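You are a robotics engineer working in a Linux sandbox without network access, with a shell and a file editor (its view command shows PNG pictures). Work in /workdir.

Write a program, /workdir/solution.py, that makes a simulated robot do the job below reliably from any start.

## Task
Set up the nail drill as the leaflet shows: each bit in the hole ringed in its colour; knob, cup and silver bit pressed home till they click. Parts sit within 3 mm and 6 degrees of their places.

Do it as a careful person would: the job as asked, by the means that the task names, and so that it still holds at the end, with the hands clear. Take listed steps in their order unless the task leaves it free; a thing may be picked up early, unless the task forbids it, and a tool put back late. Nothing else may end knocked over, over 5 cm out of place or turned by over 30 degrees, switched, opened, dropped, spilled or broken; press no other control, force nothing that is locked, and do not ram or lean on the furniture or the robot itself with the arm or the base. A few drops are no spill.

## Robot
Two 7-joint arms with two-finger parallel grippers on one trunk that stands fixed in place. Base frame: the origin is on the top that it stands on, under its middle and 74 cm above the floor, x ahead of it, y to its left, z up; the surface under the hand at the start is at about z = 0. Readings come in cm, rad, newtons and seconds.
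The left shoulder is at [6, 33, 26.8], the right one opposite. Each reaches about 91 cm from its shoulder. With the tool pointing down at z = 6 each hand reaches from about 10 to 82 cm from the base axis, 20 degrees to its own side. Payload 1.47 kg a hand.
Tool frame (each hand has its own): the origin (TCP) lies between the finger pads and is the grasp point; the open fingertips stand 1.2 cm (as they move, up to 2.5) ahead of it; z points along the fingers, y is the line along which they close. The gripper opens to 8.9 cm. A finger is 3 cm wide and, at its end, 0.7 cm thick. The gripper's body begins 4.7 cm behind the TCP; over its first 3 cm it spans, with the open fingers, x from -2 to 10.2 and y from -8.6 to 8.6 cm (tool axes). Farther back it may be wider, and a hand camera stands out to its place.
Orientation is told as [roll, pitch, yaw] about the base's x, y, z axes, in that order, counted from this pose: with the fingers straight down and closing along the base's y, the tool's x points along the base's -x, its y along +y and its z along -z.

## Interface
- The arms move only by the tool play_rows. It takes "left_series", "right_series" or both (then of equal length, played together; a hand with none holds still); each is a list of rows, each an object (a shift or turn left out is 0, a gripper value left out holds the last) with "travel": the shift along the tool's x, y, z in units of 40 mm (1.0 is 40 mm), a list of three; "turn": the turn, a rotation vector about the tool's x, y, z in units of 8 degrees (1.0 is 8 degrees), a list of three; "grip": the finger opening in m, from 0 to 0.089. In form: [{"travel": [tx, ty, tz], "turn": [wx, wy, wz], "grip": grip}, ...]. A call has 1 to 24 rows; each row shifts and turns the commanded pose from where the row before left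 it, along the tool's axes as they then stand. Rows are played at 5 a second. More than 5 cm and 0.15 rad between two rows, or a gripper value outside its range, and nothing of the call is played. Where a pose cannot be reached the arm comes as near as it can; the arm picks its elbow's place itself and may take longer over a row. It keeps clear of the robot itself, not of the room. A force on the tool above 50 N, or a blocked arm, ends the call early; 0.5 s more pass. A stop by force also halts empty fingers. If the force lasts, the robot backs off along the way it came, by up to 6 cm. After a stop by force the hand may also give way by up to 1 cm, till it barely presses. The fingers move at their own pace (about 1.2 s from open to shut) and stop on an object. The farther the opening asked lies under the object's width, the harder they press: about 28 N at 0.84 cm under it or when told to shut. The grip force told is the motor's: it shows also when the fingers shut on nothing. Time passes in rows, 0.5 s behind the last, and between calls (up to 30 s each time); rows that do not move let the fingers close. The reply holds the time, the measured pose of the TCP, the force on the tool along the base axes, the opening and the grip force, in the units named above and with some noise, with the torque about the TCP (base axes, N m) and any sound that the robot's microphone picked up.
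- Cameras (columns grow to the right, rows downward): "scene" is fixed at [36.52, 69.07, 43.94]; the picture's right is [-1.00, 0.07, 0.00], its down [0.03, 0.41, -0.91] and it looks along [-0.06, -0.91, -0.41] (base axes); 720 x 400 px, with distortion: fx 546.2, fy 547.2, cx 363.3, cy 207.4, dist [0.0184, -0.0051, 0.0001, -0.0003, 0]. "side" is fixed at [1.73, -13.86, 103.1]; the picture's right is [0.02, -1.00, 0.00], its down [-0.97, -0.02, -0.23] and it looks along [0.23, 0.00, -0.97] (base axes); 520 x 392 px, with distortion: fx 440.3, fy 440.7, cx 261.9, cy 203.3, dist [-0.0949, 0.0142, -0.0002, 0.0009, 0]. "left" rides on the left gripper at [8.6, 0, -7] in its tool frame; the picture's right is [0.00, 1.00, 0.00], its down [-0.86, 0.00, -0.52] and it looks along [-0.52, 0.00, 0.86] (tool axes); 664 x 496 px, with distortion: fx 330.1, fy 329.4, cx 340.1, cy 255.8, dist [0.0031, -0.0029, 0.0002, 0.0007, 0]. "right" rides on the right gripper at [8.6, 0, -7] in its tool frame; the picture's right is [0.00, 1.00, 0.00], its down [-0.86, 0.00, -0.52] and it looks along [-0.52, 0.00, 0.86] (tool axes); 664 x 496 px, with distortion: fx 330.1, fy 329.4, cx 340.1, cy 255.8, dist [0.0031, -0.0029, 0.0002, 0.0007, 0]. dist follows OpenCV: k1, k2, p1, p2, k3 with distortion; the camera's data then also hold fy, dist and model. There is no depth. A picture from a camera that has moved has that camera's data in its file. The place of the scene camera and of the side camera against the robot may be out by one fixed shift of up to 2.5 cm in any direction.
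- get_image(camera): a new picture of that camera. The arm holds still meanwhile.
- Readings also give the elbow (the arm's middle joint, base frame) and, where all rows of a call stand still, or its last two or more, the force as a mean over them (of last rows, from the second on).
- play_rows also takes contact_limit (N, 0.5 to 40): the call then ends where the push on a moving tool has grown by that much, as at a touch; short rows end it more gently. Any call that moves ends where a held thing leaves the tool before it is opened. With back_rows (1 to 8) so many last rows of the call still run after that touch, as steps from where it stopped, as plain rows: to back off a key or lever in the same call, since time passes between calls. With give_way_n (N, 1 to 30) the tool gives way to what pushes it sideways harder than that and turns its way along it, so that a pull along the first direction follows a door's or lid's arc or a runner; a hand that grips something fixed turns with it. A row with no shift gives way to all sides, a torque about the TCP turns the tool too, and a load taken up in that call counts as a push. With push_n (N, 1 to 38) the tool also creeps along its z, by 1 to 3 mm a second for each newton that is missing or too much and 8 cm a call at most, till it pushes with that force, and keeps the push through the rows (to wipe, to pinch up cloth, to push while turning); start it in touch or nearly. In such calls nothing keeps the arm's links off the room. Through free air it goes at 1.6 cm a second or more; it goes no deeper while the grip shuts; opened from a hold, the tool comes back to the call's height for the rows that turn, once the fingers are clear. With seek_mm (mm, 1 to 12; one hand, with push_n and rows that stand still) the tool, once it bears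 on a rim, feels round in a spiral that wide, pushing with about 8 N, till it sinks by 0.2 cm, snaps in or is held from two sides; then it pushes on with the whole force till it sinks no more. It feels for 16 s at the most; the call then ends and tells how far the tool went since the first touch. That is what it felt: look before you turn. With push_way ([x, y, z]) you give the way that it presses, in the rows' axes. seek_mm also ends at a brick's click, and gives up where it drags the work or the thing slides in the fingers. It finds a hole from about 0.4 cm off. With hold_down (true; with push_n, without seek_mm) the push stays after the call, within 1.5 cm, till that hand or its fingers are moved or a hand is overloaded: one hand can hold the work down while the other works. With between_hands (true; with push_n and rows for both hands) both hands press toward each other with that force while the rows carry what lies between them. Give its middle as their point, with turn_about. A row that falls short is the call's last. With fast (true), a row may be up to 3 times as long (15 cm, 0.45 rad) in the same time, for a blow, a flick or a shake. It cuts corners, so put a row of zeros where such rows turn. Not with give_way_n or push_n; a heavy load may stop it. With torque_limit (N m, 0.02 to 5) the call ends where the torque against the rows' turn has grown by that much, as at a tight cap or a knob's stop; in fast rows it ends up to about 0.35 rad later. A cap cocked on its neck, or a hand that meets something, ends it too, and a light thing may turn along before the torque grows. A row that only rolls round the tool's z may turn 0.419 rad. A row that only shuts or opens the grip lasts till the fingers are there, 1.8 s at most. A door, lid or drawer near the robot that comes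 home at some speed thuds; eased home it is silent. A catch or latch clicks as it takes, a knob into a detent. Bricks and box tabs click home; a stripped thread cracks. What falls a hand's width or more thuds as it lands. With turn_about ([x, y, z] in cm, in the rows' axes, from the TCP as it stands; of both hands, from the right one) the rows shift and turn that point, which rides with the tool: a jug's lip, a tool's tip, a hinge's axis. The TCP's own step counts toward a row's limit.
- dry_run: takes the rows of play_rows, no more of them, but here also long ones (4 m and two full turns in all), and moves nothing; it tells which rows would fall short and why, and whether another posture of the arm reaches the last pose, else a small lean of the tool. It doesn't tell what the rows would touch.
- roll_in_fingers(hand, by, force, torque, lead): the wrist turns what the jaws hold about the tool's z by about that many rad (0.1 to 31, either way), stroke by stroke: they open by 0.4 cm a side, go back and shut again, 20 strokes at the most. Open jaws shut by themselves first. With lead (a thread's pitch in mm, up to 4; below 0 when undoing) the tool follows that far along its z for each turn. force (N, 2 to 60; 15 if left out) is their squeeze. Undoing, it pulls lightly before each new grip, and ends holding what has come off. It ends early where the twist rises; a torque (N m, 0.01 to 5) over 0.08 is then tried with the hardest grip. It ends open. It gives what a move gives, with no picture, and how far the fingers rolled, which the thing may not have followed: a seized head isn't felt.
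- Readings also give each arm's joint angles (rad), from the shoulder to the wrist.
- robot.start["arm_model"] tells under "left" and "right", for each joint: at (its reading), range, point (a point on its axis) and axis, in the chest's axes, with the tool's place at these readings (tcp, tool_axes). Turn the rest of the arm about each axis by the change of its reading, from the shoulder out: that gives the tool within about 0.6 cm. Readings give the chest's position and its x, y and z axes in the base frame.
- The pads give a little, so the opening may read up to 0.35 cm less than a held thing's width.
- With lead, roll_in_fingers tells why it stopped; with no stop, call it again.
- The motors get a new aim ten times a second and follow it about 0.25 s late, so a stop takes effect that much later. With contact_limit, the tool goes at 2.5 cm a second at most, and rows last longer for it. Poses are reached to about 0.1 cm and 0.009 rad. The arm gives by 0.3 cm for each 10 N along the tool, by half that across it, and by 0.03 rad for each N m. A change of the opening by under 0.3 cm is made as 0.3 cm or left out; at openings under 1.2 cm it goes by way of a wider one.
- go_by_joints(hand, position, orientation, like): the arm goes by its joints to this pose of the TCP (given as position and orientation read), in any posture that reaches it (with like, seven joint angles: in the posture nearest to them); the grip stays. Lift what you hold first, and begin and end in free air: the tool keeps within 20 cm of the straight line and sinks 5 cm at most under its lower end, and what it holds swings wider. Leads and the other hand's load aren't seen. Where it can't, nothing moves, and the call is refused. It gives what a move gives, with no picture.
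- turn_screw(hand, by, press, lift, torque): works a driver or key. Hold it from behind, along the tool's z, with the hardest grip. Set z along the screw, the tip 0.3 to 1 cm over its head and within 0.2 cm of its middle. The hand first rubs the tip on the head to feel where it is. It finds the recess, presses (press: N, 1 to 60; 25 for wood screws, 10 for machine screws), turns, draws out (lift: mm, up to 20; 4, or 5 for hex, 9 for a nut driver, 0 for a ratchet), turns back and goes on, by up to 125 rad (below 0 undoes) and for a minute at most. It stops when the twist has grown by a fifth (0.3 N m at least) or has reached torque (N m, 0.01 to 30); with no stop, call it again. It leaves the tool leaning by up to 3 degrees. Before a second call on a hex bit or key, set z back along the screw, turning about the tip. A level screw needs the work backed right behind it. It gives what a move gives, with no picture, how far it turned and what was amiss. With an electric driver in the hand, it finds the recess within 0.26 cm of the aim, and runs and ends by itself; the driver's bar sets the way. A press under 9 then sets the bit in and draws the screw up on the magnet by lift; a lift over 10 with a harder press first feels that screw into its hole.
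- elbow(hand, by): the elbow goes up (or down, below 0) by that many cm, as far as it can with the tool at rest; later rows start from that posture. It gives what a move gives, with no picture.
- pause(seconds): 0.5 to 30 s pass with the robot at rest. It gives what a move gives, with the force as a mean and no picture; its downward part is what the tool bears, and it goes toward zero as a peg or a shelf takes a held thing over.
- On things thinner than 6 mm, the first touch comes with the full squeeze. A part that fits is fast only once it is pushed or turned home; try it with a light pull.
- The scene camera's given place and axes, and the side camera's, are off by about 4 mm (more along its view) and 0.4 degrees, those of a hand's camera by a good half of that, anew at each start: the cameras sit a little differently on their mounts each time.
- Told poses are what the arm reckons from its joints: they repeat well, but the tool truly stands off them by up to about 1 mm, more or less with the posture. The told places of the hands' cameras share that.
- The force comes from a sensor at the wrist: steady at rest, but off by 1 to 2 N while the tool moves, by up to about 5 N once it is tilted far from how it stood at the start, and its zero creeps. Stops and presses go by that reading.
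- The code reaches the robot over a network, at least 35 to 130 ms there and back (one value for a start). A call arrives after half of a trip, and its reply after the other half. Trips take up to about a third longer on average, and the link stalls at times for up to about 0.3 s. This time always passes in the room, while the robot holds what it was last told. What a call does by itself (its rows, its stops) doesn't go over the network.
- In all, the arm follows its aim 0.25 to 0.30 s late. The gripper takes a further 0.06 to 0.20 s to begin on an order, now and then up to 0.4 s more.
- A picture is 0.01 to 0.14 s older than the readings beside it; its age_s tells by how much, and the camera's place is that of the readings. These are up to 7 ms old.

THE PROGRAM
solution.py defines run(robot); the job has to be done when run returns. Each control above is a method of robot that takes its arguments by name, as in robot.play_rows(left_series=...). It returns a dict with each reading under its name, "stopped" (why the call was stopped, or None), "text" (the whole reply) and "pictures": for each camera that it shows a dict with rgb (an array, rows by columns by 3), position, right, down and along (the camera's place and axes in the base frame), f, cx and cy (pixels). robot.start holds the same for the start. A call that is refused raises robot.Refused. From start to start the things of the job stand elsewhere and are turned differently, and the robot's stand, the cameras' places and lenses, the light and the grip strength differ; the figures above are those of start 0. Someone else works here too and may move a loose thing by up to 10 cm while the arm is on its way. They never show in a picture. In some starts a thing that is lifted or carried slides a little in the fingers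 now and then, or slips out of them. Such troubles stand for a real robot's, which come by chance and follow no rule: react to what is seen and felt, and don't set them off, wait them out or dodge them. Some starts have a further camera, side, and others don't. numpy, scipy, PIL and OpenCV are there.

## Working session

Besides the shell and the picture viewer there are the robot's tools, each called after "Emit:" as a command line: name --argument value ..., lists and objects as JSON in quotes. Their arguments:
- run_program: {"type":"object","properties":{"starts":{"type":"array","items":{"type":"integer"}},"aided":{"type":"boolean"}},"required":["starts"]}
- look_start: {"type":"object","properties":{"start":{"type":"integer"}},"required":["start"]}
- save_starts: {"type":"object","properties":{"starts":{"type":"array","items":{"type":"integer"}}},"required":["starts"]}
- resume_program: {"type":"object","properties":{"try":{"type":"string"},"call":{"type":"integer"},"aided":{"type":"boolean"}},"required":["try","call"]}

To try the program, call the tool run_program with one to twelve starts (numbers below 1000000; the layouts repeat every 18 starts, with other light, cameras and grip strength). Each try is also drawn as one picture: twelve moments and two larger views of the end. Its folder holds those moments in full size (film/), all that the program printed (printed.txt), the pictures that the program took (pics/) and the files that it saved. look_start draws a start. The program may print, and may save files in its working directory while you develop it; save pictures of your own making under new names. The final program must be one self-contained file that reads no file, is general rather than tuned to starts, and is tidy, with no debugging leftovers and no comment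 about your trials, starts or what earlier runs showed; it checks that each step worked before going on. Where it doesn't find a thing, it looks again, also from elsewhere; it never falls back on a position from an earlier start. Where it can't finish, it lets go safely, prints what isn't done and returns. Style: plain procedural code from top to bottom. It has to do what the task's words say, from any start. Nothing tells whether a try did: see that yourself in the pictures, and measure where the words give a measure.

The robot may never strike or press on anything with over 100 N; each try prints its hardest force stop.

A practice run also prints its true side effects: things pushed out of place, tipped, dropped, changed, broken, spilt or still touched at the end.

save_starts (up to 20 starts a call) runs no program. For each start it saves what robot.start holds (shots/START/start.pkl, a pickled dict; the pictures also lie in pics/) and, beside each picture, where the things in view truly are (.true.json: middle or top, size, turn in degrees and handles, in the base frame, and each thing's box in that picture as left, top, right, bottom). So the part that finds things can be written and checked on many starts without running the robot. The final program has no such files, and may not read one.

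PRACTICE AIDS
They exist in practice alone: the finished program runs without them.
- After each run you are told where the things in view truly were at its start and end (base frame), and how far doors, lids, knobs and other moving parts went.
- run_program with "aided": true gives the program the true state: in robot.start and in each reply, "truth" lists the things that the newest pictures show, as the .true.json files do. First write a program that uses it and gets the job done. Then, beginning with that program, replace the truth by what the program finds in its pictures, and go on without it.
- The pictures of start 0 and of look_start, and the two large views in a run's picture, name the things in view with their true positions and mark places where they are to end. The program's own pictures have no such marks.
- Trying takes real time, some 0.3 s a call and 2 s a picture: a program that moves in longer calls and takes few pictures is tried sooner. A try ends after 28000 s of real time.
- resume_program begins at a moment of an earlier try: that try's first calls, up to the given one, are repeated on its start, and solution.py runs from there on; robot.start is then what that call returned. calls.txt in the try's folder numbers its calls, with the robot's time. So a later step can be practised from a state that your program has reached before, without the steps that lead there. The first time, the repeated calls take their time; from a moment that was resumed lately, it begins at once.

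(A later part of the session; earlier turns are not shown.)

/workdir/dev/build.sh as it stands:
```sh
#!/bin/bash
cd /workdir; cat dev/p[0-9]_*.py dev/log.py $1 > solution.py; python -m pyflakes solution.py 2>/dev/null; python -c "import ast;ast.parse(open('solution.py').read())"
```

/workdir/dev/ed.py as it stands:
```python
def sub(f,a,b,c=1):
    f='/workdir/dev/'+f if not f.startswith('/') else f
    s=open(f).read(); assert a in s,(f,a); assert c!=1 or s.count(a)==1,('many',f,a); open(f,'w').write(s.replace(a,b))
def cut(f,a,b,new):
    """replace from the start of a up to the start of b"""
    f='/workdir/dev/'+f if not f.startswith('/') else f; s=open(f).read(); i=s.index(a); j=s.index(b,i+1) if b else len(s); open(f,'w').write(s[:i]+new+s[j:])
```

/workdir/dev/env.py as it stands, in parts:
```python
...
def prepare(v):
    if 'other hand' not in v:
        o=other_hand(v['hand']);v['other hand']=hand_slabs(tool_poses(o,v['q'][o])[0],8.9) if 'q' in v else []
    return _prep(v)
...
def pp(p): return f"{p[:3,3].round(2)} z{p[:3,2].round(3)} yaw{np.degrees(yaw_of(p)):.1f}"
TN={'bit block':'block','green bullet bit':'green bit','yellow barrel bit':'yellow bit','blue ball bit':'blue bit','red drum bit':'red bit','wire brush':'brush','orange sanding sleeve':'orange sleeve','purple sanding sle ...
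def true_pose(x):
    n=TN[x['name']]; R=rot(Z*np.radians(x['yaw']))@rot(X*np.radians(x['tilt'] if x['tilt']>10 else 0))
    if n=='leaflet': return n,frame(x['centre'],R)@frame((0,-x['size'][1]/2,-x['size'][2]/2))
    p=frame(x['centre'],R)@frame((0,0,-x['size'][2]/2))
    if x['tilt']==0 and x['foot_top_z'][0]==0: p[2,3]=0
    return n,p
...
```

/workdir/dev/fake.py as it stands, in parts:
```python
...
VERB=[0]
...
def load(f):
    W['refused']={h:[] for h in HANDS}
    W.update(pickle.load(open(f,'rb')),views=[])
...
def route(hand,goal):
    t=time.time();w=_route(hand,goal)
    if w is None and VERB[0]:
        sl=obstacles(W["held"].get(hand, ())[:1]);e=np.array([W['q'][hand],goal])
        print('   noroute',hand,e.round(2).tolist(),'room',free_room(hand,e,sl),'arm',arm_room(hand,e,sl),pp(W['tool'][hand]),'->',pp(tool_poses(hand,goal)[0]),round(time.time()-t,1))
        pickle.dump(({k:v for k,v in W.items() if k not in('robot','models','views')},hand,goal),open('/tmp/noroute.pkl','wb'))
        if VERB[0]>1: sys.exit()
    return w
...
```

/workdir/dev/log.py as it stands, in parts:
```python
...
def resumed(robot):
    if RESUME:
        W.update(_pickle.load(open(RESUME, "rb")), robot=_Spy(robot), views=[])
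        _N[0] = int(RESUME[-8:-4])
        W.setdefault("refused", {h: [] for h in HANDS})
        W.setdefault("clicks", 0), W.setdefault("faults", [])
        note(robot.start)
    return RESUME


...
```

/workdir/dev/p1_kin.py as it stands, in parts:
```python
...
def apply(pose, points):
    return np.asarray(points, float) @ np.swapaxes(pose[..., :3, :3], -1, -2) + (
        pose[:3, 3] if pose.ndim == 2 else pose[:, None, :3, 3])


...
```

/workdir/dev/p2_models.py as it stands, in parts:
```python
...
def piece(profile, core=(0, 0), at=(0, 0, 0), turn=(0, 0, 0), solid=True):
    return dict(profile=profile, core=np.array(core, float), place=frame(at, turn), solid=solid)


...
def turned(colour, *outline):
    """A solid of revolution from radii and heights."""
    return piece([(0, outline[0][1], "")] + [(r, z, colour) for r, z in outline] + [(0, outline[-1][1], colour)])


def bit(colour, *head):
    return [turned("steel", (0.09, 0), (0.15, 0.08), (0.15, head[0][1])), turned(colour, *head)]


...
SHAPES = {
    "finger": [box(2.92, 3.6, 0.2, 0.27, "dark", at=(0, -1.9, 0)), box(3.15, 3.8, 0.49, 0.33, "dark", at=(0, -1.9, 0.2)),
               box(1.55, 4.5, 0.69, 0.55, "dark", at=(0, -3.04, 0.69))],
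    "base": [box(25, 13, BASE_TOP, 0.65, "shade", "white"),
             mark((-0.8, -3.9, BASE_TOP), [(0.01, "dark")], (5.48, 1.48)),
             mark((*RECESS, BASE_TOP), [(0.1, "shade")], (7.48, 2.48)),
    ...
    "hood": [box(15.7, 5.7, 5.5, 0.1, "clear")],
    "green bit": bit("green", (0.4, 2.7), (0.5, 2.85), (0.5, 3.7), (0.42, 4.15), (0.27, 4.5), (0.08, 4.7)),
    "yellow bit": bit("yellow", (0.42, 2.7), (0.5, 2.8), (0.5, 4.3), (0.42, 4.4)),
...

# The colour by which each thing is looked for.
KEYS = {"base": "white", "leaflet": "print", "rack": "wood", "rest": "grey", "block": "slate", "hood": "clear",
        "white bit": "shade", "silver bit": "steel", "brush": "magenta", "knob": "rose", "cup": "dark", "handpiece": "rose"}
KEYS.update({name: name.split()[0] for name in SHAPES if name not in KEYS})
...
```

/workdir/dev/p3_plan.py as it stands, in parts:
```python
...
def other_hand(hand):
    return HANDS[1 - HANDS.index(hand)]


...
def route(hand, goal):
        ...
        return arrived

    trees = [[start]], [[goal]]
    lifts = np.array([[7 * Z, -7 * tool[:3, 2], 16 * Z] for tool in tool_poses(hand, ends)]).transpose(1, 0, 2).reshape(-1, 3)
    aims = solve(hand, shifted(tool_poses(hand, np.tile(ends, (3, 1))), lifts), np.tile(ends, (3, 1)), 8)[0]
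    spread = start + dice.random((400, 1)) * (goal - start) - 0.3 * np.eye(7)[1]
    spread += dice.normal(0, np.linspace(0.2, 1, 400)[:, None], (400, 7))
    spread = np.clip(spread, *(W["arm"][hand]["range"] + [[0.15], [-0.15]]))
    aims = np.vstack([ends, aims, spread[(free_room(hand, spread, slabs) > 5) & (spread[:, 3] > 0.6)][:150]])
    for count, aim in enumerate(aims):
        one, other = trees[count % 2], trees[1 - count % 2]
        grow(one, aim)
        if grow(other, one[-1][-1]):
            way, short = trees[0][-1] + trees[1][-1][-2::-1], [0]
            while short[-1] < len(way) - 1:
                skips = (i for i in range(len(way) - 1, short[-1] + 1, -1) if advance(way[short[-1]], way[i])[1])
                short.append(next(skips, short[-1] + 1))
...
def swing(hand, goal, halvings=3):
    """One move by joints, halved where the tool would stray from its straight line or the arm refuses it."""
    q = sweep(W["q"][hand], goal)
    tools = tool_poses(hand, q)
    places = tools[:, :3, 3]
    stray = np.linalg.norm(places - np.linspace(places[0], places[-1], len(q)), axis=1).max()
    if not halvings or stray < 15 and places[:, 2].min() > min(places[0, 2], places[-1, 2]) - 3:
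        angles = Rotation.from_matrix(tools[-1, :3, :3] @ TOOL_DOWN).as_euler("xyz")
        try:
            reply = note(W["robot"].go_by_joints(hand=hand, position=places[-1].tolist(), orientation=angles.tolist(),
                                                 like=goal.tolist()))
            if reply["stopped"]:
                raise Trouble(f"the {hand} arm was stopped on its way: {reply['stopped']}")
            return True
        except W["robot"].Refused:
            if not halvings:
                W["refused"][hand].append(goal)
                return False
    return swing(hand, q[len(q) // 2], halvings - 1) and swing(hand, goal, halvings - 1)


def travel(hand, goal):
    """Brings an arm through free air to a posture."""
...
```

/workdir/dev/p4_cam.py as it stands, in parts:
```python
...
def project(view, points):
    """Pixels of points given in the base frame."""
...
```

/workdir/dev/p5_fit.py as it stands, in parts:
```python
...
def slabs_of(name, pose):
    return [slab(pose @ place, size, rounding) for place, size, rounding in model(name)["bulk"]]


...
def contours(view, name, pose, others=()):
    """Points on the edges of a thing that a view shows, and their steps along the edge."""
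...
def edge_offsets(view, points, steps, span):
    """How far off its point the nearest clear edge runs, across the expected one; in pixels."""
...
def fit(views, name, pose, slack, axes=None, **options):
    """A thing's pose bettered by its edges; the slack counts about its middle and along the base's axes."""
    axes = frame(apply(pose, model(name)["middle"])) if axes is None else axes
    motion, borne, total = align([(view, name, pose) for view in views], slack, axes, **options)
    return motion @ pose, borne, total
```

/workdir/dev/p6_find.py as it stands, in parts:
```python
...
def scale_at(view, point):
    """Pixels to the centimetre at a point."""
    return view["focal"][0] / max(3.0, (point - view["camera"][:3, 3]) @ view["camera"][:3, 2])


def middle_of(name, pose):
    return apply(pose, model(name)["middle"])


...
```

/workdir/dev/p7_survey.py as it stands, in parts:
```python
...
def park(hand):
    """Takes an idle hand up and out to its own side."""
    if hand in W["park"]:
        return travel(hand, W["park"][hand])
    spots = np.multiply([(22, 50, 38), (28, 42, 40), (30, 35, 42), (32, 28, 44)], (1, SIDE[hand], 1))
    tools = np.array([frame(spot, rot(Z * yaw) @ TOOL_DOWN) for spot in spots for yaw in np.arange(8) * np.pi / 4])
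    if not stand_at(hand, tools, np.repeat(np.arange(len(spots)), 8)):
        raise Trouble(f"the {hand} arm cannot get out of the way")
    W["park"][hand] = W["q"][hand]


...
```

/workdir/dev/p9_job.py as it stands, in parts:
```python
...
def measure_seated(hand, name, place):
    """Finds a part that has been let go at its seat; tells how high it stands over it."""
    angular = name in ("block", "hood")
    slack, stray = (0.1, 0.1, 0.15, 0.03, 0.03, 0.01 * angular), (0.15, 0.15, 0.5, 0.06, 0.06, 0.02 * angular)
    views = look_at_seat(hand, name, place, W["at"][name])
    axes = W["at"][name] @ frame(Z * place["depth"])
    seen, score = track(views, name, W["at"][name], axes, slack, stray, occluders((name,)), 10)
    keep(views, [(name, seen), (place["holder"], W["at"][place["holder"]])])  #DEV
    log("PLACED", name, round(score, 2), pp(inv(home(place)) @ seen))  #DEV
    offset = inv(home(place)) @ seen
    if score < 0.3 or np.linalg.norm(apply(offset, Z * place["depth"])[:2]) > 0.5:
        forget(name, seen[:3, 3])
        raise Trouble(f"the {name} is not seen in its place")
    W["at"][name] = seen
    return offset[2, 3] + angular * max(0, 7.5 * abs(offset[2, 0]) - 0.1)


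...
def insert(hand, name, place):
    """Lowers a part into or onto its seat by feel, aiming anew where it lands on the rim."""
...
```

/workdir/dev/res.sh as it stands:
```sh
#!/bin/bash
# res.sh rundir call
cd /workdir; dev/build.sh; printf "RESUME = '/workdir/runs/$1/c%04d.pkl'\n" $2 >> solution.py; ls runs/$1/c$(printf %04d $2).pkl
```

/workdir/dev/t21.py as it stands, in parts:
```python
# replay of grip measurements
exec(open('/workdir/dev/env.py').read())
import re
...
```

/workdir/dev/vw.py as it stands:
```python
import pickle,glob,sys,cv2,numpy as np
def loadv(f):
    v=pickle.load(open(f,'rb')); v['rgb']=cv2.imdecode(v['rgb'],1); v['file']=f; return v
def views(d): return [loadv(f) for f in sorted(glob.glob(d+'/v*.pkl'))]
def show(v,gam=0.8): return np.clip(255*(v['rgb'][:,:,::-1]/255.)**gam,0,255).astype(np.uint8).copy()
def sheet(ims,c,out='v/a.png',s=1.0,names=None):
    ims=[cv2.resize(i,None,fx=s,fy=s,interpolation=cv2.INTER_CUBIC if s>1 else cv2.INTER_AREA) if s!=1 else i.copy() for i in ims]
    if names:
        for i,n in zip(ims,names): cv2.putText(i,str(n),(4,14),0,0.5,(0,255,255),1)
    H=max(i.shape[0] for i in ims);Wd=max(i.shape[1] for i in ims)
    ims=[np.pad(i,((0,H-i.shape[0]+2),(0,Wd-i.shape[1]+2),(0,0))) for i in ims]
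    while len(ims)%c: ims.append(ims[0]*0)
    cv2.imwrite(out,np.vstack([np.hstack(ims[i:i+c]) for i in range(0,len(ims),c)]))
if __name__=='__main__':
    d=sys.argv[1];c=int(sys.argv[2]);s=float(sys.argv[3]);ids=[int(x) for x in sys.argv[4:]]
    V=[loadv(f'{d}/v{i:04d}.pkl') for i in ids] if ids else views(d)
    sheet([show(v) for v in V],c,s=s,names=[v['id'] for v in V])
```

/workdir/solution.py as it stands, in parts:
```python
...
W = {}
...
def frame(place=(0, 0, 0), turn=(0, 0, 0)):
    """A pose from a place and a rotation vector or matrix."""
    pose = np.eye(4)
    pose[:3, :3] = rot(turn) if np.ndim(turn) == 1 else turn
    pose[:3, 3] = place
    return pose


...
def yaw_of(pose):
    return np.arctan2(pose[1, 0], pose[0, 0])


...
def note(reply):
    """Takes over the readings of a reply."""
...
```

View /workdir/v/a.png

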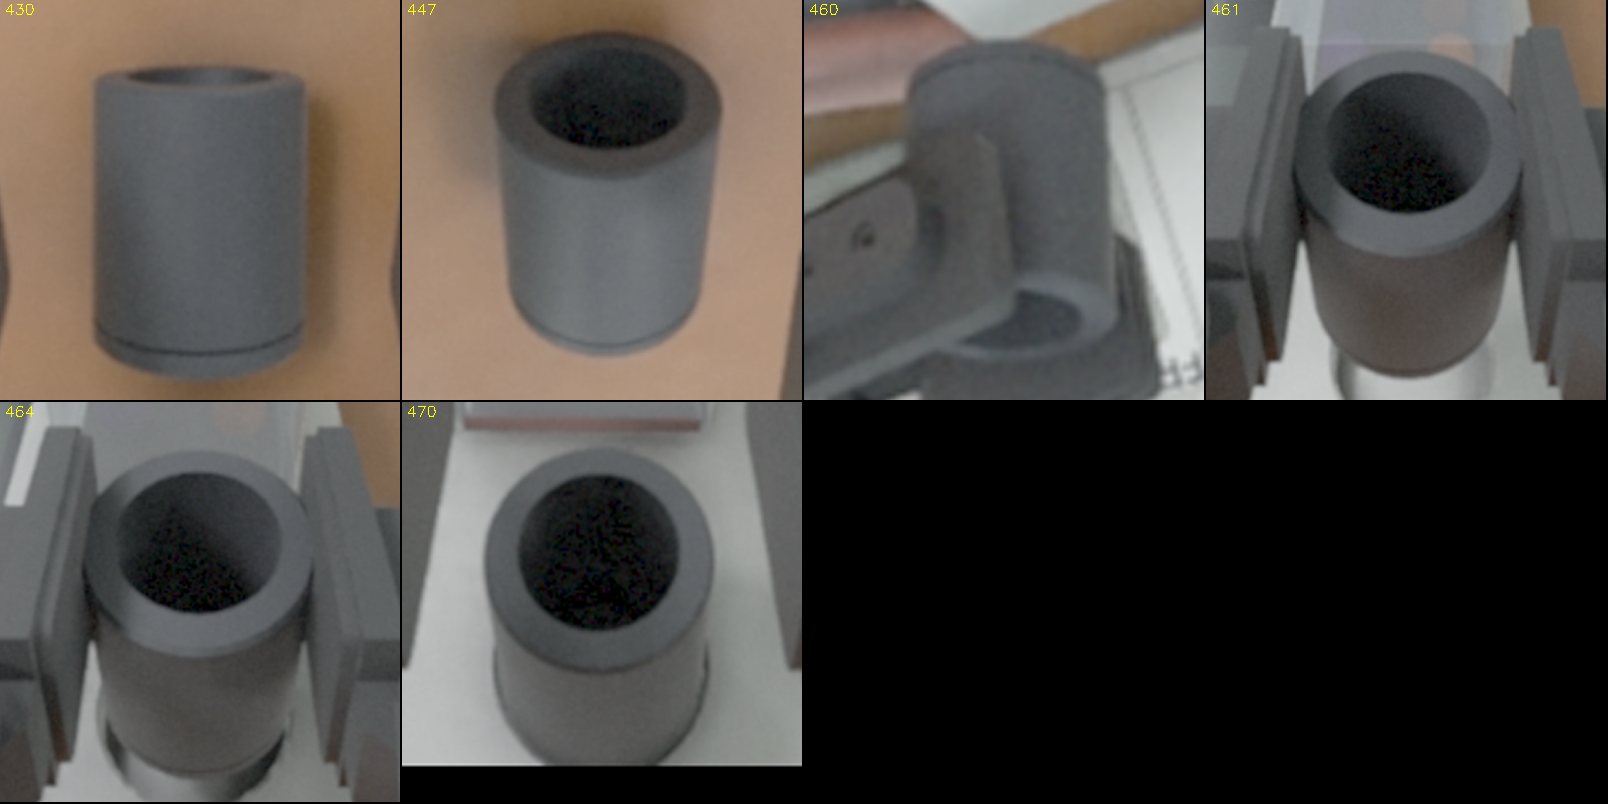

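```bash
cd /workdir && cat > dev/prof.py <<'E'
exec(open('/workdir/dev/env.py').read())
PAR={
'purple sleeve':([0.65,0.08,0.08,0.08,0.08],lambda r,a,b,c,d:[turned("purple",(r-a,0),(r,b),(r,1.9-c),(r-d,1.9))]),
'orange sleeve':([0.65,0.08,0.08,0.08,0.08],lambda r,a,b,c,d:[turned("orange",(r-a,0),(r,b),(r,1.9-c),(r-d,1.9))]),
'cup':([1.8,0.1,0.1,0.4,0.1,0.1,1.27],lambda r,a,b,g,c,d,i:[piece([(0,0,""),(r-a,0,"dark"),(r,b,"dark"),(r,g,"rim"),(r,4.4-c,"dark"),(r-d,4.4,"dark"),(i,4.4,"dark"),(0,4.4,"hole")])]),
'pink bit':([0.36,2.7,2.8,3.15,0.22,4.2,0.12],lambda a,b,c,d,e,f,g:bit("pink",(a,b),(0.45,c),(0.45,d),(e,f),(g,4.3))),
'white bit':([0.2,2.6,0.36,2.9,3.3,0.31,3.8,0.07],lambda a,b,c,d,e,f,g,h:bit("shade",(a,b),(c,d),(0.4,e),(f,g),(h,4.4))),
'green bit':([0.4,2.7,2.85,3.7,0.42,0.27,0.08],lambda a,b,c,d,e,f,g:bit("green",(a,b),(0.5,c),(0.5,d),(e,4.15),(f,4.5),(g,4.7))),
'yellow bit':([0.42,2.7,2.8,4.3,0.42],lambda a,b,c,d,e:bit("yellow",(a,b),(0.5,c),(0.5,d),(e,4.4))),
'red bit':([0.55,2.6,2.66,3.64,0.55],lambda a,b,c,d,e:bit("red",(a,b),(0.6,c),(0.6,d),(e,3.7))),
'silver bit':([0.3,2.7,2.8,4.0,0.28,0.35],lambda a,b,c,d,e,r:bit("steel",(a,b),(r,c),(r,d),(e,4.1))),
'brush':([0.5,0.15,4.6,4.7,0.42,0.55],lambda a,b,c,d,e,f:[turned("magenta",(a,0),(0.6,b),(0.6,c),(0.5,d)),turned("brass",(e,d),(f,6.2))]),
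'knob':([1.38,1.3,1.35,1.5,1.2,1.65],lambda r,a,b,c,d,e:[piece([(0,0,""),(r,0,"knurl"),(r,a,"knurl"),(b,c,"rose"),(d,e,"rose"),(0,1.7,"rose")])]),
'handpiece':([1.1,0.12,7.8,1.12,0.9,10.3,0.78,0.58,0.3],lambda a,b,c,d,e,f,g,h,i:[turned("rose",(a,0),(1.2,b),(1.2,c)),piece([(1.2,c,""),(d,9.0,"dark"),(e,f,"dark"),(g,f,"dark"),(h,12,"steel"),(i,12,"steel"),(0,12,"hole")])]),
}
runs=sys.argv[1].split(',')
files=[f for r in runs for f in sorted(glob.glob(f'runs/{r}/v*.pkl'))]
for name in sys.argv[2:]:
    name=name.replace('_',' '); S=[]
    x0,make=PAR[name]
    SHAPES[name]=make(*x0); W['models'].pop(name,None) if 'models' in W else 0
    for f in files:
        raw=pickle.load(open(f,'rb'))
        for x in raw['truth'] or []:
            if TN.get(x['name'])!=name: continue
            c=np.array(x['centre'])
            if scale_at(raw,c)<14 or np.any(np.abs(project(raw,c)-raw['centre'])>raw['centre']-30): continue
            if 1<x['tilt']<80: continue
            v=prepare(loadv(f)); p=true_pose(x)[1]
            W['at']=v['at']
            others=[s for k,q in v['at'].items() if k!='hood' and np.linalg.norm(middle_of(k,q)-c)>1 for s in slabs_of(k,q)]
            if 'hood' in v['at'] and np.linalg.norm(v['at']['hood'][:2,3]-c[:2])<8: continue
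            sl=(0.1,0.1,0.03,0.002,0.002,0.005*(x['tilt']>80))
            p,b,t=fit([v],name,p,sl,others=others,spans=(8,5,3,2))
            if b>0.6 and t>60: S.append((scale_at(v,c),v,p,others,sl))
    S=sorted(S,key=lambda s:-s[0])[:14]
    def cost(x):
        SHAPES[name]=make(*x); W['models'].pop(name,None); tot=0;wt=0
        for sc,v,p,others,sl in S:
            q=fit([v],name,p,np.divide(sl,2),others=others,spans=(3,2))[0]
            loc,st=contours(v,name,q,others)
            _,_,off,clear,ln=edge_offsets(v,apply(q,loc),st@q[:3,:3].T,3)
            tot+=np.sum(ln*clear*off**2/(off**2+0.7**2));wt+=np.sum(ln*clear)
        return tot/wt
    x=np.array(x0,float);c0=c=cost(x)
    for step in (0.06,0.03,0.03,0.015):
        for i in range(len(x)):
            for sg in (1,-1):
                moved=False
                while True:
                    y=x.copy();y[i]+=sg*step
                    if y[i]<0.02: break
                    try: cy=cost(y)
                    except Exception: break
                    if not cy<c-0.001: break
                    x,c,moved=y,cy,True
                if moved: break
    print(name,len(S),'scales',[int(s[0]) for s in S],round(c0,3),'->',round(c,3),x.round(2),flush=True)
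E
(OMP_NUM_THREADS=1 python3 dev/prof.py 014_start0,013_start0,012_start0 purple_sleeve orange_sleeve cup pink_bit white_bit knob 2>&1 | grep -v Warn) & (OMP_NUM_THREADS=1 python3 dev/prof.py 014_start0,013_start0,012_start0 green_bit yellow_bit red_bit silver_bit brush handpiece 2>&1 | grep -v Warn); wait
```

```text
Traceback (most recent call last):
  File "/workdir/dev/prof.py", line 45, in <module>
    x=np.array(x0,float);c0=c=cost(x)
                              ~~~~^^^
  File "/workdir/dev/prof.py", line 38, in cost
    SHAPES[name]=make(*x); W['models'].pop(name,None); tot=0;wt=0
                           ~^^^^^^^^^^
KeyError: 'models'
purple sleeve 14 scales [40, 24, 23, 23, 21, 21, 20, 20, 19, 19, 18, 18, 16, 14] 0.276 -> 0.134 [0.65 0.14 0.34 0.1  0.08]
orange sleeve 14 scales [37, 28, 28, 27, 26, 25, 25, 25, 24, 24, 22, 22, 22, 22] 0.26 -> 0.18 [0.65 0.11 0.35 0.08 0.08]
cup 3 scales [26, 22, 20] 0.218 -> 0.161 [1.8  0.08 0.08 0.34 0.13 0.16 1.24]
pink bit 14 scales [26, 26, 26, 26, 25, 24, 22, 22, 21, 21, 21, 21, 21, 20] 0.444 -> 0.208 [0.48 2.7  3.25 3.36 0.22 4.23 0.06]
white bit 6 scales [26, 26, 26, 20, 18, 14] 0.371 -> 0.257 [0.3  2.66 0.36 2.84 3.45 0.31 3.92 0.07]
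knob 14 scales [27, 27, 24, 22, 21, 19, 18, 18, 18, 17, 17, 15, 15, 14] 0.158 -> 0.151 [1.38 1.3  1.34 1.53 1.21 1.65]
```

```bash
cd /workdir && python3 - <<'E'
import sys; sys.path.insert(0,'/workdir/dev')
from ed import *
sub('prof.py',"runs=sys.argv","""for col in ('purple','orange'): PAR[col+' sleeve']=([0.65,0.14,0.1,0.05,0.34,0.1,0.1],lambda r,a,b,c,d,e,f,col=col:[turned(col,(r-a,0),(r-c,b),(r,d),(r,1.9-e),(r-f,1.9))])
PAR['pink bit']=([0.4,2.7,2.78,3.3,0.22,4.2,0.1],PAR['pink bit'][1])
W['models']={}
runs=sys.argv""")
sub('prof.py',"if 1<x['tilt']<80","if 2<x['tilt']<80")
sub('prof.py',"    def cost","    if not S: continue\n    def cost")
E
(OMP_NUM_THREADS=1 python3 dev/prof.py 014_start0,013_start0,012_start0,011_start0,010_start0 purple_sleeve orange_sleeve pink_bit white_bit 2>&1 | grep -v Warn) & (OMP_NUM_THREADS=1 python3 dev/prof.py 014_start0,013_start0,012_start0,011_start0,010_start0 green_bit yellow_bit red_bit silver_bit brush handpiece 2>&1 | grep -v Warn); wait
```

```text
purple sleeve 14 scales [40, 26, 24, 23, 23, 21, 21, 20, 20, 19, 19, 18, 18, 16] 0.14 -> 0.112 [0.65 0.2  0.19 0.05 0.31 0.1  0.1 ]
orange sleeve 14 scales [37, 28, 28, 27, 26, 25, 25, 25, 24, 24, 22, 22, 22, 22] 0.159 -> 0.135 [0.65 0.08 0.07 0.05 0.28 0.13 0.1 ]
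pink bit 14 scales [26, 26, 26, 26, 25, 24, 22, 22, 21, 21, 21, 21, 21, 20] 0.363 -> 0.206 [0.46 2.64 2.9  3.38 0.22 4.24 0.1 ]
white bit 6 scales [26, 26, 26, 20, 18, 14] 0.371 -> 0.257 [0.3  2.66 0.36 2.84 3.45 0.31 3.92 0.07]
yellow bit 14 scales [25, 25, 22, 22, 21, 20, 20, 20, 19, 18, 18, 18, 17, 17] 0.467 -> 0.366 [0.45 2.58 2.8  4.27 0.43]
red bit 14 scales [25, 25, 24, 24, 24, 24, 23, 23, 23, 23, 22, 22, 22, 21] 0.314 -> 0.23 [0.55 2.6  2.81 3.58 0.55]
brush 14 scales [26, 26, 25, 25, 25, 24, 23, 23, 23, 21, 20, 20, 20, 20] 0.293 -> 0.238 [0.53 0.18 4.57 4.76 0.48 0.57]
handpiece 8 scales [20, 20, 20, 20, 16, 14, 14, 14] 0.313 -> 0.256 [ 1.1   0.12  7.82  1.12  0.99 10.27  0.69  0.64  0.33]
```

```bash
cd /workdir && python3 - <<'E'
import sys; sys.path.insert(0,'/workdir/dev')
from ed import *
cut('p2_models.py','    "green bit": bit(','}\n\n# The colour by','''    "green bit": bit("green", (0.4, 2.63), (0.5, 2.8), (0.5, 3.7), (0.42, 4.15), (0.27, 4.5), (0.08, 4.7)),
    "yellow bit": bit("yellow", (0.45, 2.6), (0.5, 2.72), (0.5, 4.28), (0.43, 4.4)),
    "pink bit": bit("pink", (0.41, 2.63), (0.45, 2.8), (0.45, 3.35), (0.22, 4.22), (0.1, 4.3)),
    "white bit": bit("shade", (0.28, 2.63), (0.36, 2.85), (0.4, 3.42), (0.31, 3.9), (0.07, 4.4)),
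    "blue bit": bit("blue", *[(0.55 * np.sin(a), 3.15 - 0.55 * np.cos(a)) for a in np.linspace(0.28, 3.0, 10)]),
    "red bit": bit("red", (0.55, 2.6), (0.6, 2.72), (0.6, 3.6), (0.55, 3.7)),
    "silver bit": bit("steel", (0.3, 2.63), (0.35, 2.75), (0.35, 4.0), (0.28, 4.1)),
    "brush": [turned("magenta", (0.53, 0), (0.6, 0.17), (0.6, 4.58), (0.5, 4.72)), turned("brass", (0.48, 4.72), (0.57, 6.2))],
    "purple sleeve": [turned("purple", (0.54, 0), (0.6, 0.26), (0.65, 0.34), (0.65, 1.78), (0.55, 1.9))],
    "orange sleeve": [turned("orange", (0.54, 0), (0.6, 0.26), (0.65, 0.34), (0.65, 1.78), (0.55, 1.9))],
    "knob": [piece([(0, 0, ""), (1.38, 0, "knurl"), (1.38, 1.3, "knurl"), (1.35, 1.5, "rose"), (1.2, 1.65, "rose"),
                    (0, 1.7, "rose")])],
    "cup": [piece([(0, 0, ""), (1.72, 0, "dark"), (1.8, 0.08, "rim"), (1.8, 0.36, "rim"), (1.8, 4.27, "dark"),
                   (1.65, 4.4, "dark"), (1.25, 4.4, "dark"), (0, 4.4, "hole")])],
    "handpiece": [turned("rose", (1.1, 0), (1.2, 0.12), (1.2, 7.8)),
                  piece([(1.2, 7.8, ""), (1.12, 9.0, "dark"), (0.97, 10.3, "dark"), (0.74, 10.3, "dark"),
                         (0.62, 12, "steel"), (0.32, 12, "steel"), (0, 12, "hole")])],
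''')
E
python3 dev/t21.py 014_start0 | cut -c1-150; python3 dev/t21.py 013_start0 | cut -c1-150 | head -30
```

```text
green bit
   134 ['s0.64/0.87 t0 [0.08 0.   0.06] [-0.1 -0.2]'] foot [-0.09 -0.01  5.14] tilt 0.4 (3, array([ 0.09, -0.1 , -0.01]))
   137 ['s0.60/0.85 t0 [0.   0.   0.01] [0.1 0.1]'] foot [-0.09  0.    5.13] tilt 1.5 (5, array([ 0.03, -0.09,  0.01]))
yellow bit
   155 ['s0.53/0.79 t0 [ 0.05 -0.02  0.02] [-0.4 -0.9]'] foot [-0.11 -0.04  5.33] tilt 1.0 (3, array([ 0.01, -0.02, -0.02]))
   158 ['s0.58/0.83 t0 [ 0.    0.01 -0.  ] [ 0.1 -0.3]'] foot [-0.13 -0.02  5.34] tilt 1.5 (0, array([-0.03, -0.  , -0.01]))
   161 ['s0.56/0.84 t0 [ 0.    0.01 -0.  ] [ 0.1 -0.6]'] foot [-0.17 -0.01  5.34] tilt 2.1 (3, array([-0.03, -0.05, -0.03]))
pink bit
   183 ['s0.76/1.00 t1 [-0.01  0.    0.1 ] [-0.9  0.8]'] foot [ 0.05 -0.05  4.85] tilt 1.2 (1, array([ 0.03, -0.05, -0.01]))
   186 ['s0.66/0.90 t0 [-0.01  0.    0.01] [-0.1  0.1]'] foot [ 0.07 -0.05  4.84] tilt 1.7 (1, array([-0.01, -0.01,  0.02]))
white bit
   214 ['s0.72/0.91 t0 [0.06 0.   0.03] [ 0.2 -0.7]'] foot [-0.1   0.01  5.06] tilt 0.6 (1, array([ 0.05, -0.05,  0.05]))
   217 ['s0.69/0.86 t0 [0.   0.   0.01] [ 0.3 -0.3]'] foot [-0.11  0.03  5.06] tilt 1.0 (1, array([-0.01, -0.09,  0.03]))
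   220 ['s0.70/0.88 t0 [ 0. -0.  0.] [ 0.1 -0.2]'] foot [-0.13  0.04  5.05] tilt 0.8 (1, array([-0.03, -0.08,  0.04]))
orange sleeve 1
   250 ['s0.57/0.94 t0 [ 0.02 -0.01 -0.01] [-0.   0.2]'] foot [-0.39 -0.01  3.42] tilt 0.3 (0, array([-0.03, -0.19,  0.01]))
   253 ['s0.60/0.82 t0 [ 0.   -0.    0.01] [-0.   0.3]'] foot [-0.38 -0.01  3.41] tilt 5.4 (5, array([-0.01, -0.15,  0.07]))
purple sleeve 1
   277 ['s0.59/0.73 t0 [-0.03 -0.01 -0.05] [-0.  -0.2]'] foot [ 0.03 -0.01  3.51] tilt 0.0 (0, array([ 0.01,  0.07, -0.04]))
   280 ['s0.59/0.73 t0 [ 0.   -0.   -0.01] [-0.  -0.2]'] foot [ 0.02 -0.02  3.52] tilt 9.9 (10, array([ 0.02, -0.01, -0.03]))
orange sleeve 2
   299 ['s0.60/0.90 t0 [-0.04 -0.01 -0.04] [0.  0.5]'] foot [-0.33 -0.01  3.47] tilt 0.7 (0, array([-0.01, -0.11, -0.06]))
   302 ['s0.70/0.93 t0 [-0.   -0.    0.04] [0.  0.5]'] foot [-0.31 -0.01  3.44] tilt 5.6 (5, array([ 0.05, -0.14, -0.06]))
purple sleeve 2
   328 ['s0.68/0.83 t0 [-0.07 -0.01 -0.09] [-0.1 -0. ]'] foot [ 0.07 -0.01  3.55] tilt 0.2 (1, array([-0.03, -0.06, -0.06]))
   331 ['s0.66/0.82 t0 [-0.01 -0.   -0.02] [-0.  -0.1]'] foot [ 0.08 -0.01  3.57] tilt 10.8 (11, array([-0.  , -0.05, -0.12]))
hood
   354 ['s0.68/0.95 t0 [ 0.12  0.01 -0.04] [-0.3 -0.2]'] foot [-0.14 -0.02  5.4 ] tilt 0.5 (0, array([ 0.04, -0.04, -0.03]))
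   358 ['s0.55/0.82 t0 [ 0.01 -0.   -0.1 ] [ 0.3 -0.2]'] foot [-0.16  0.01  5.51] tilt 0.5 (0, array([-0.02, -0.01, -0.08]))
   361 ['s0.57/0.85 t0 [0.   0.   0.03] [0.  0.1]'] foot [-0.15  0.01  5.48] tilt 0.7 (1, array([ 0.  , -0.  , -0.07]))
knob
   383 ['s0.67/0.84 t0 [ 0.01 -0.    0.01] [ 0.  -0.4]'] foot [ 0.26 -0.    2.96] tilt 0.7 (0, array([-0.03,  0.01,  0.09]))
   386 ['s0.68/0.87 t0 [ 0.01  0.   -0.  ] [-0.  -0.3]'] foot [ 0.24 -0.    2.97] tilt 0.4 (1, array([-0.09, -0.07,  0.04]))
brush
   413 ['s0.62/0.87 t0 [-0.06  0.02  0.03] [0.4 0.4]'] foot [0.09 0.05 5.78] tilt 0.7 (0, array([-0.06, -0.08, -0.  ]))
   416 ['s0.57/0.85 t0 [-0.02 -0.01  0.01] [-0.1  0.1]'] foot [0.11 0.03 5.78] tilt 1.4 (1, array([-0.06, -0.04,  0.07]))
cup
   460 ['s0.75/0.89 t0 [-0.28 -0.    0.05] [ 0.3 -0.4]'] foot [-3.9  -0.01  1.63] tilt 0.5 (0, array([ 0.02, -0.1 , -0.2 ]))
   463 ['s0.73/0.86 t0 [-0.03  0.    0.04] [ 0.1 -0.1]'] foot [-3.87 -0.02  1.61] tilt 2.8 (2, array([-0.04, -0.11, -0.12]))
red bit
   85 ['s0.64/0.85 t1 [ 0.12  0.01 -0.11] [0.1 8. ]'] foot [-3.72 -0.01  2.72] tilt 7.9 (9, array([-0.08, -0.1 , -0.05]))
   88 ['s0.67/0.92 t0 [-0.   -0.02  0.  ] [-0.4  0.4]'] foot [-3.73  0.03  2.69] tilt 0.7 (1, array([-0.02, -0.08,  0.04]))
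blue bit
   112 ['s0.61/0.93 t0 [0.04 0.03 0.05] [ 0.9 -0.6]'] foot [1.08 0.08 4.52] tilt 1.1 (2, array([ 0.02,  0.02, -0.01]))
   115 ['s0.66/0.96 t0 [ 0.04 -0.01  0.01] [ 0.4 -0.5]'] foot [1.03 0.08 4.55] tilt 1.2 (0, array([0.06, 0.01, 0.03]))
```

```bash
cd /workdir && python3 - <<'E'
import sys; sys.path.insert(0,'/workdir/dev')
from ed import *
sub('p9_job.py','''    W["at"][name] = seen
    return''','''    W["at"][name] = seen if name == "handpiece" else frame(seen[:3, 3], Z * yaw_of(seen))
    return''')
sub('log.py','''        note(robot.start)
    return''','''        if W["in"].get("cup"):
            W["at"]["cup"] = frame(W["at"]["cup"][:3, 3] + (0.1, 0, 0.1))
        note(robot.start)
    return''')
E
dev/res.sh 014_start0 470; python3 -c "import ast;ast.parse(open('/workdir/solution.py').read())"
```

```text
runs/014_start0/c0470.pkl
```

Emit:
resume_program --try "014_start0" --call 470 --aided true

```text
start 0: the program ran to its end; ended at 791 s after 0 calls; force stops 0; side effects: none; picture: runs/015_start0/film.png
truly, at the start (base frame, cm): bit block middle [19.1, 13.6, 1.7], turned -96.0 degrees; green bullet bit middle [36.4, 12.8, 3.0], turned 91.0 degrees; yellow barrel bit middle [36.2, 22.4, 2.8], turned 91.0 degrees; pink cone bit middle [36.5, 6.4, 2.8], turned 91.0 degrees; blue ball bit middle [6.2, -7.1, 0.4], turned 63.0 degrees; white flame bit middle [36.4, 9.6, 2.8], turned 91.0 degrees; red drum bit middle [62.1, 4.4, 0.6], turned -24.0 degrees; wire brush middle [36.5, 3.3, 3.7], turned 91.0 degrees; orange sanding sleeve middle [39.8, -20.1, 1.0], turned 155.0 degrees; orange sanding sleeve middle [19.6, -16.3, 1.0], turned 48.0 degrees; purple sanding sleeve middle [15.2, -20.1, 1.0], turned 161.0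 degrees; purple sanding sleeve middle [22.6, -47.7, 1.0], turned 38.0 degrees; clear hood middle [46.0, 12.8, 2.8], turned -81.0 degrees; drill handpiece middle [38.2, -36.1, 1.8], turned -21.0 degrees; speed knob middle [17.9, -52.0, 0.9], turned 120.0 degrees; charging cup middle [14.1, -8.6, 1.8], turned -48.0 degrees
truly, at the end (base frame, cm): bit block middle [32.5, -11.2, 6.1], turned -90.0 degrees; green bullet bit middle [34.1, -5.5, 7.3], turned 133.0 degrees; yellow barrel bit middle [33.4, -7.6, 6.9], turned 29.0 degrees; pink cone bit middle [33.9, -11.2, 7.1], turned 158.0 degrees; blue ball bit middle [31.0, -5.5, 6.8], turned 90.0 degrees; white flame bit middle [30.9, -8.2, 7.1], turned 22.0 degrees; red drum bit middle [30.9, -11.2, 6.8], turned 15.0 degrees; wire brush middle [26.5, -4.9, 6.3], turned 68.0 degrees; orange sanding sleeve middle [33.9, -17.0, 7.4], turned -124.0 degrees; orange sanding sleeve middle [34.0, -14.2, 7.4], turned 146.0 degrees; purple sanding sleeve middle [31.0, -14.1, 7.4], turned 59.0 degrees; purple sanding sleeve middle [31.0, -17.0, 7.4], turned -7.0 degrees; clear hood middle [32.5, -11.2, 7.8], turned -90.0 degrees; drill handpiece middle [38.2, -36.1, 1.8], turned -21.0 degrees; speed knob middle [26.7, -23.5, 6.0], turned 180.0 degrees; charging cup middle [32.9, -23.5, 6.4], turned -75.0 degrees
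the right arm has no free way
the right arm has no free way
the right arm has no free way
the right arm has no free way
the right arm has no free way
the right arm has no free way
Not done: the handpiece could not be set in; the handpiece is not set in; the silver bit is not set in
```

```bash
cd /workdir && head -12 runs/015_start0/log.txt | cut -c1-260
```

```text
[ 470  787.8   722 cpu   1] checkpoint
[ 470  787.8   723 cpu   1] plan handpiece left 1.1 [-1.59  0.    5.63] z[0.87 0.   0.5 ] yaw180.0
[ 470  787.8   723 cpu   2] TROUBLE the right arm has no free way
[ 470  787.8   723 cpu   2] plan handpiece left 1.1 [-1.59  0.    5.63] z[0.87 0.   0.5 ] yaw180.0
[ 470  787.8   724 cpu   2] TROUBLE the right arm has no free way
[ 470  787.8   724 cpu   2] plan handpiece left 1.1 [-1.59  0.    5.63] z[0.87 0.   0.5 ] yaw180.0
[ 470  787.8   724 cpu   3] TROUBLE the right arm has no free way
[ 470  787.8   724 cpu   3] plan handpiece left 1.1 [-1.59  0.    5.63] z[0.87 0.   0.5 ] yaw180.0
[ 470  787.8   725 cpu   4] TROUBLE the right arm has no free way
[ 470  787.8   725 cpu   4] plan handpiece left 1.1 [-1.59  0.    5.63] z[0.87 0.   0.5 ] yaw180.0
[ 470  787.8   725 cpu   4] TROUBLE the right arm has no free way
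[ 470  787.8   726 cpu   4] plan handpiece left 1.1 [-1.59  0.    5.63] z[0.87 0.   0.5 ] yaw180.0
```

```bash
cd /workdir && cat > dev/t22.py <<'E'
exec(open('/workdir/dev/fake.py').read())
load('runs/014_start0/c0470.pkl'); VERB[0]=1
for k in range(2):
    w=route('right',W['park']['right']); print(w)
    W["at"]["cup"] = frame(W["at"]["cup"][:3, 3] + (0.1, 0, 0.1))
E
python3 dev/t22.py; grep -E '^\[ 47[0-9]' runs/014_start0/log.txt | cut -c1-6,28-200 | tail -12
```

```text
   noroute right [[-2.09, 1.34, 1.18, 2.69, -0.1, 0.98, -1.97], [-0.75, -0.8, -0.04, 2.25, -0.02, 1.69, -2.35]] room [ 2.205 -0.601] arm [6.342 0.399] [ 32.84 -24.68  12.17] z[ 0.     0.996 -0.089] yaw93.3 -> [ 22.07 -49.95  37.98] z[ 0.001  0.003 -1.   ] yaw90.0 0.7
None
   noroute right [[-2.09, 1.34, 1.18, 2.69, -0.1, 0.98, -1.97], [-0.75, -0.8, -0.04, 2.25, -0.02, 1.69, -2.35]] room [ 2.092 -0.601] arm [6.342 0.399] [ 32.84 -24.68  12.17] z[ 0.     0.996 -0.089] yaw93.3 -> [ 22.07 -49.95  37.98] z[ 0.001  0.003 -1.   ] yaw90.0 0.5
None
[ 470  PLACED cup 0.56 [-0.19 -0.05 -0.08] z[0.06 0.   1.  ] yaw-180.0
[ 470  checkpoint
[ 470  plan handpiece right 1.5 [-1.6   0.    7.18] z[ 0.99  0.   -0.14] yaw0.0
[ 471      go_b l 0  [46.06, 28.99, 32.45] F [0.5, -0.2, 0.3] w 6.35 g 0.0  dq0.02 q[ 0.2 -0.4  0.   2.2 -0.3  1.1 -2.2]  
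[ 472      go_b l 0  [22.0, 49.88, 38.0] F [0.1, -0.5, 0.5] w 6.35 g 0.0  dq0.07 q[-0.7 -0.8 -0.1  2.3 -0.   1.7 -2.3]  
[ 473      go_b r 0  [28.88, -17.54, 17.83] F [1.8, 1.7, -0.7] w 4.29 g 0.1  dq0.04 q[-1.7  0.9  1.6  2.6  0.3  1.2 -2.6]  
[ 474      go_b r 0  [42.35, -55.07, 11.38] F [-0.2, -2.0, -5.2] w 4.29 g 0.1  dq0.03 q[-1.9  0.6  0.8  2.4  1.2  1.2 -0.5]  
[ 475      go_b r 0  [44.91, -53.77, 9.3] F [-0.7, -2.1, -2.9] w 4.29 g 0.1  dq0.05 q[-1.3  0.2  0.5  2.4  1.1  0.9 -0. ]  
[ 476      go_b r 0  [51.46, -52.32, 22.06] F [-0.7, -2.0, -2.7] w 4.29 g 0.0  dq0.01 q[-0.9 -0.2  0.4  2.4  1.   0.5  0.4]  
[ 477      go_b r 0  [42.79, -36.25, 65.08] F [0.0, -2.0, -5.3] w 4.29 g 0.1  dq3.78 q[-0.1 -0.8 -0.3  2.2 -1.8 -0.4 -2.4]  
[ 478      go_b r 0  [53.99, -44.51, 40.88] F [-1.0, -2.1, -3.4] w 4.29 g 0.0  dq0.03 q[-0.1 -0.5 -0.2  2.5 -0.8  0.1 -0.4]  
[ 479      go_b r 0  [37.7, -37.35, 7.88] F [-0.1, -0.2, -0.3] w 4.29 g 0.2  dq0.05 q[-0.1 -0.2 -0.1  2.8  0.2  0.6  1.6]  
```

```bash
cd /workdir && cat runs/*/log.txt | grep -oE 'dq[0-9.]+' | cut -c3- | awk '{n++; if($1>0.2)a++; if($1>0.5)b++; if($1>1.5)c++} END{print n,a,b,c}'; grep -hE 'dq(0\.[3-9]|[1-9])' runs/*/log.txt | cut -c1-6,28-200 | head -20; grep -h REFUSED runs/01*/log.txt | cut -c28-250 | head
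```

```text
659 12 5 4
[   7      go_b l 0  [26.05, 14.8, 34.45] F [0.1, -0.1, 0.0] w 8.89 g 0.0  dq2.37 q[ 0.6 -0.5  0.   2.2  0.1  1.7 -0.8] STOP stopped (left hand): the arm was blocked (forearm on s
[  15      go_b r 0  [37.7, -11.74, 52.26] F [0.0, 0.1, -0.2] w 8.88 g 0.1  dq0.39 q[-0.1  0.   0.4  1.2  0.4  2.1 -2.1]  
[ 154      go_b l 0  [57.54, 47.28, 22.54] F [0.2, -0.7, 0.3] w 2.55 g 0.1  dq0.36 q[ 0.1  0.  -0.3  2.1  0.1  0.7 -2.2]  
[ 265      go_b r 0  [23.98, -17.58, 50.18] F [-0.6, -2.4, -3.8] w 5.68 g 0.0  dq2.96 q[ 1.7 -0.9  0.1  2.3  2.2 -1.4 -2.7]  
[ 285      go_b l 0  [21.23, 81.29, 21.19] F [-0.1, 0.1, 0.3] w 2.55 g 0.1  dq0.36 q[-1.   0.  -0.3  2.1  0.2  0.9 -2.5]  
[ 425      go_b l 0  [-6.83, 12.36, 37.46] F [-1.2, -3.2, -2.4] w 2.55 g 0.0  dq2.67 q[ 0.8 -1.   0.2  2.6 -2.2 -1.4  0.9]  
[ 208      go_b r 0  [15.65, -26.9, 86.25] F [0.7, -1.6, -5.1] w 5.68 g 0.1  dq0.62 q[-0.1 -1.1 -0.2  1.7  1.1  1.2 -2.5]  
[ 477      go_b r 0  [42.79, -36.25, 65.08] F [0.0, -2.0, -5.3] w 4.29 g 0.1  dq3.78 q[-0.1 -0.8 -0.3  2.2 -1.8 -0.4 -2.4]  
    REFUSED go_by_joints it found no way there; nothing moved {'hand': 'left', 'position': [46.148538463682186, -7.320803144200596, 26.845738513549485], 'orientation': [-0.7614002120953389, 0.566992858107096, 1.303654888042
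    REFUSED go_by_joints it found no way there; nothing moved {'hand': 'left', 'position': [46.148538463682186, -7.320803144200596, 26.845738513549485], 'orientation': [-0.7614002120953389, 0.566992858107096, 1.303654888042
    REFUSED go_by_joints it found no way there; nothing moved {'hand': 'left', 'position': [56.66693905463545, 37.75883757674178, 41.46823353482788], 'orientation': [-0.7216658374049617, 0.8129942924005986, 2.01764615413036
    REFUSED go_by_joints it found no way there; nothing moved {'hand': 'left', 'position': [51.917136017959635, 0.0054340721101908684, 28.928556363485043], 'orientation': [-0.7212504556912083, 0.7924393542120178, 1.70010775
    REFUSED go_by_joints it found no way there; nothing moved [ 1.58 -0.92  0.09  2.64 -1.19 -0.08 -0.32]
    REFUSED go_by_joints it found no way there; nothing moved [ 1.18 -0.98  0.14  2.61 -1.67 -0.77  0.27]
    REFUSED go_by_joints it found no way there; nothing moved [ 1.18 -0.98  0.14  2.61 -1.67 -0.77  0.27]
    REFUSED go_by_joints it found no way there; nothing moved [ 1.08 -0.99  0.15  2.6  -1.78 -0.93  0.41]
    REFUSED go_by_joints it found no way there; nothing moved [ 1.18 -0.98  0.14  2.61 -1.67 -0.77  0.27]
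    REFUSED go_by_joints it found no way there; nothing moved [ 1.08 -0.99  0.15  2.6  -1.78 -0.93  0.41]
```

```bash
cd /workdir && python3 - <<'E'
import sys; sys.path.insert(0,'/workdir/dev')
from ed import *
sub('p3_plan.py','''{reply['stopped']}")
            return True
        except W["robot"].Refused:
            if not halvings:
                W["refused"][hand].append(goal)
                return False
''','''{reply['stopped']}")
            if np.abs(W["q"][hand] - goal).max() < 0.7:
                return True
            halvings = 0
        except W["robot"].Refused:
            pass
        if not halvings:
            W["refused"][hand].append(goal)
            return False
''')
sub('p3_plan.py','aims = np.vstack([ends, aims, spread','aims = np.vstack([ends, aims, [W["park"].get(hand, start)] * 2, spread')
sub('p7_survey.py','''    if hand in W["park"]:
        return travel(hand, W["park"][hand])
''','''    if len(W["park"]) == 2:
        if route(hand, W["park"][hand]) is None:
            travel(other_hand(hand), W["park"][other_hand(hand)])
        return travel(hand, W["park"][hand])
''')
E
dev/res.sh 014_start0 470
```

```text
runs/014_start0/c0470.pkl
```

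Emit:
resume_program --try "014_start0" --call 470 --aided true

```text
start 0: the program ran to its end; ended at 811 s after 10 calls; force stops 0; side effects: none; picture: runs/016_start0/film.png
truly, at the start (base frame, cm): bit block middle [19.1, 13.6, 1.7], turned -96.0 degrees; green bullet bit middle [36.4, 12.8, 3.0], turned 91.0 degrees; yellow barrel bit middle [36.2, 22.4, 2.8], turned 91.0 degrees; pink cone bit middle [36.5, 6.4, 2.8], turned 91.0 degrees; blue ball bit middle [6.2, -7.1, 0.4], turned 63.0 degrees; white flame bit middle [36.4, 9.6, 2.8], turned 91.0 degrees; red drum bit middle [62.1, 4.4, 0.6], turned -24.0 degrees; wire brush middle [36.5, 3.3, 3.7], turned 91.0 degrees; orange sanding sleeve middle [39.8, -20.1, 1.0], turned 155.0 degrees; orange sanding sleeve middle [19.6, -16.3, 1.0], turned 48.0 degrees; purple sanding sleeve middle [15.2, -20.1, 1.0], turned 161.0 degrees; purple sanding sleeve middle [22.6, -47.7, 1.0], turned 38.0 degrees; clear hood middle [46.0, 12.8, 2.8], turned -81.0 degrees; drill handpiece middle [38.2, -36.1, 1.8], turned -21.0 degrees; speed knob middle [17.9, -52.0, 0.9], turned 120.0 degrees; charging cup middle [14.1, -8.6, 1.8], turned -48.0 degrees
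truly, at the end (base frame, cm): bit block middle [32.5, -11.2, 6.1], turned -90.0 degrees; green bullet bit middle [34.1, -5.5, 7.3], turned 133.0 degrees; yellow barrel bit middle [33.4, -7.6, 6.9], turned 29.0 degrees; pink cone bit middle [33.9, -11.2, 7.1], turned 158.0 degrees; blue ball bit middle [31.0, -5.5, 6.8], turned 90.0 degrees; white flame bit middle [30.9, -8.2, 7.1], turned 22.0 degrees; red drum bit middle [30.9, -11.2, 6.8], turned 15.0 degrees; wire brush middle [26.5, -4.9, 6.3], turned 68.0 degrees; orange sanding sleeve middle [33.9, -17.0, 7.4], turned -124.0 degrees; orange sanding sleeve middle [34.0, -14.2, 7.4], turned 146.0 degrees; purple sanding sleeve middle [31.0, -14.1, 7.4], turned 59.0 degrees; purple sanding sleeve middle [31.0, -17.0, 7.4], turned -7.0 degrees; clear hood middle [32.5, -11.2, 7.8], turned -90.0 degrees; drill handpiece middle [38.2, -36.1, 1.8], turned -21.0 degrees; speed knob middle [26.7, -23.5, 6.0], turned 180.0 degrees; charging cup middle [32.9, -23.5, 6.4], turned -75.0 degrees
there is no way to take the handpiece
there is no way to take the handpiece
there is no way to take the handpiece
there is no way to take the handpiece
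there is no way to take the handpiece
there is no way to take the handpiece
Not done: the handpiece could not be set in; the handpiece is not set in; the silver bit is not set in
```

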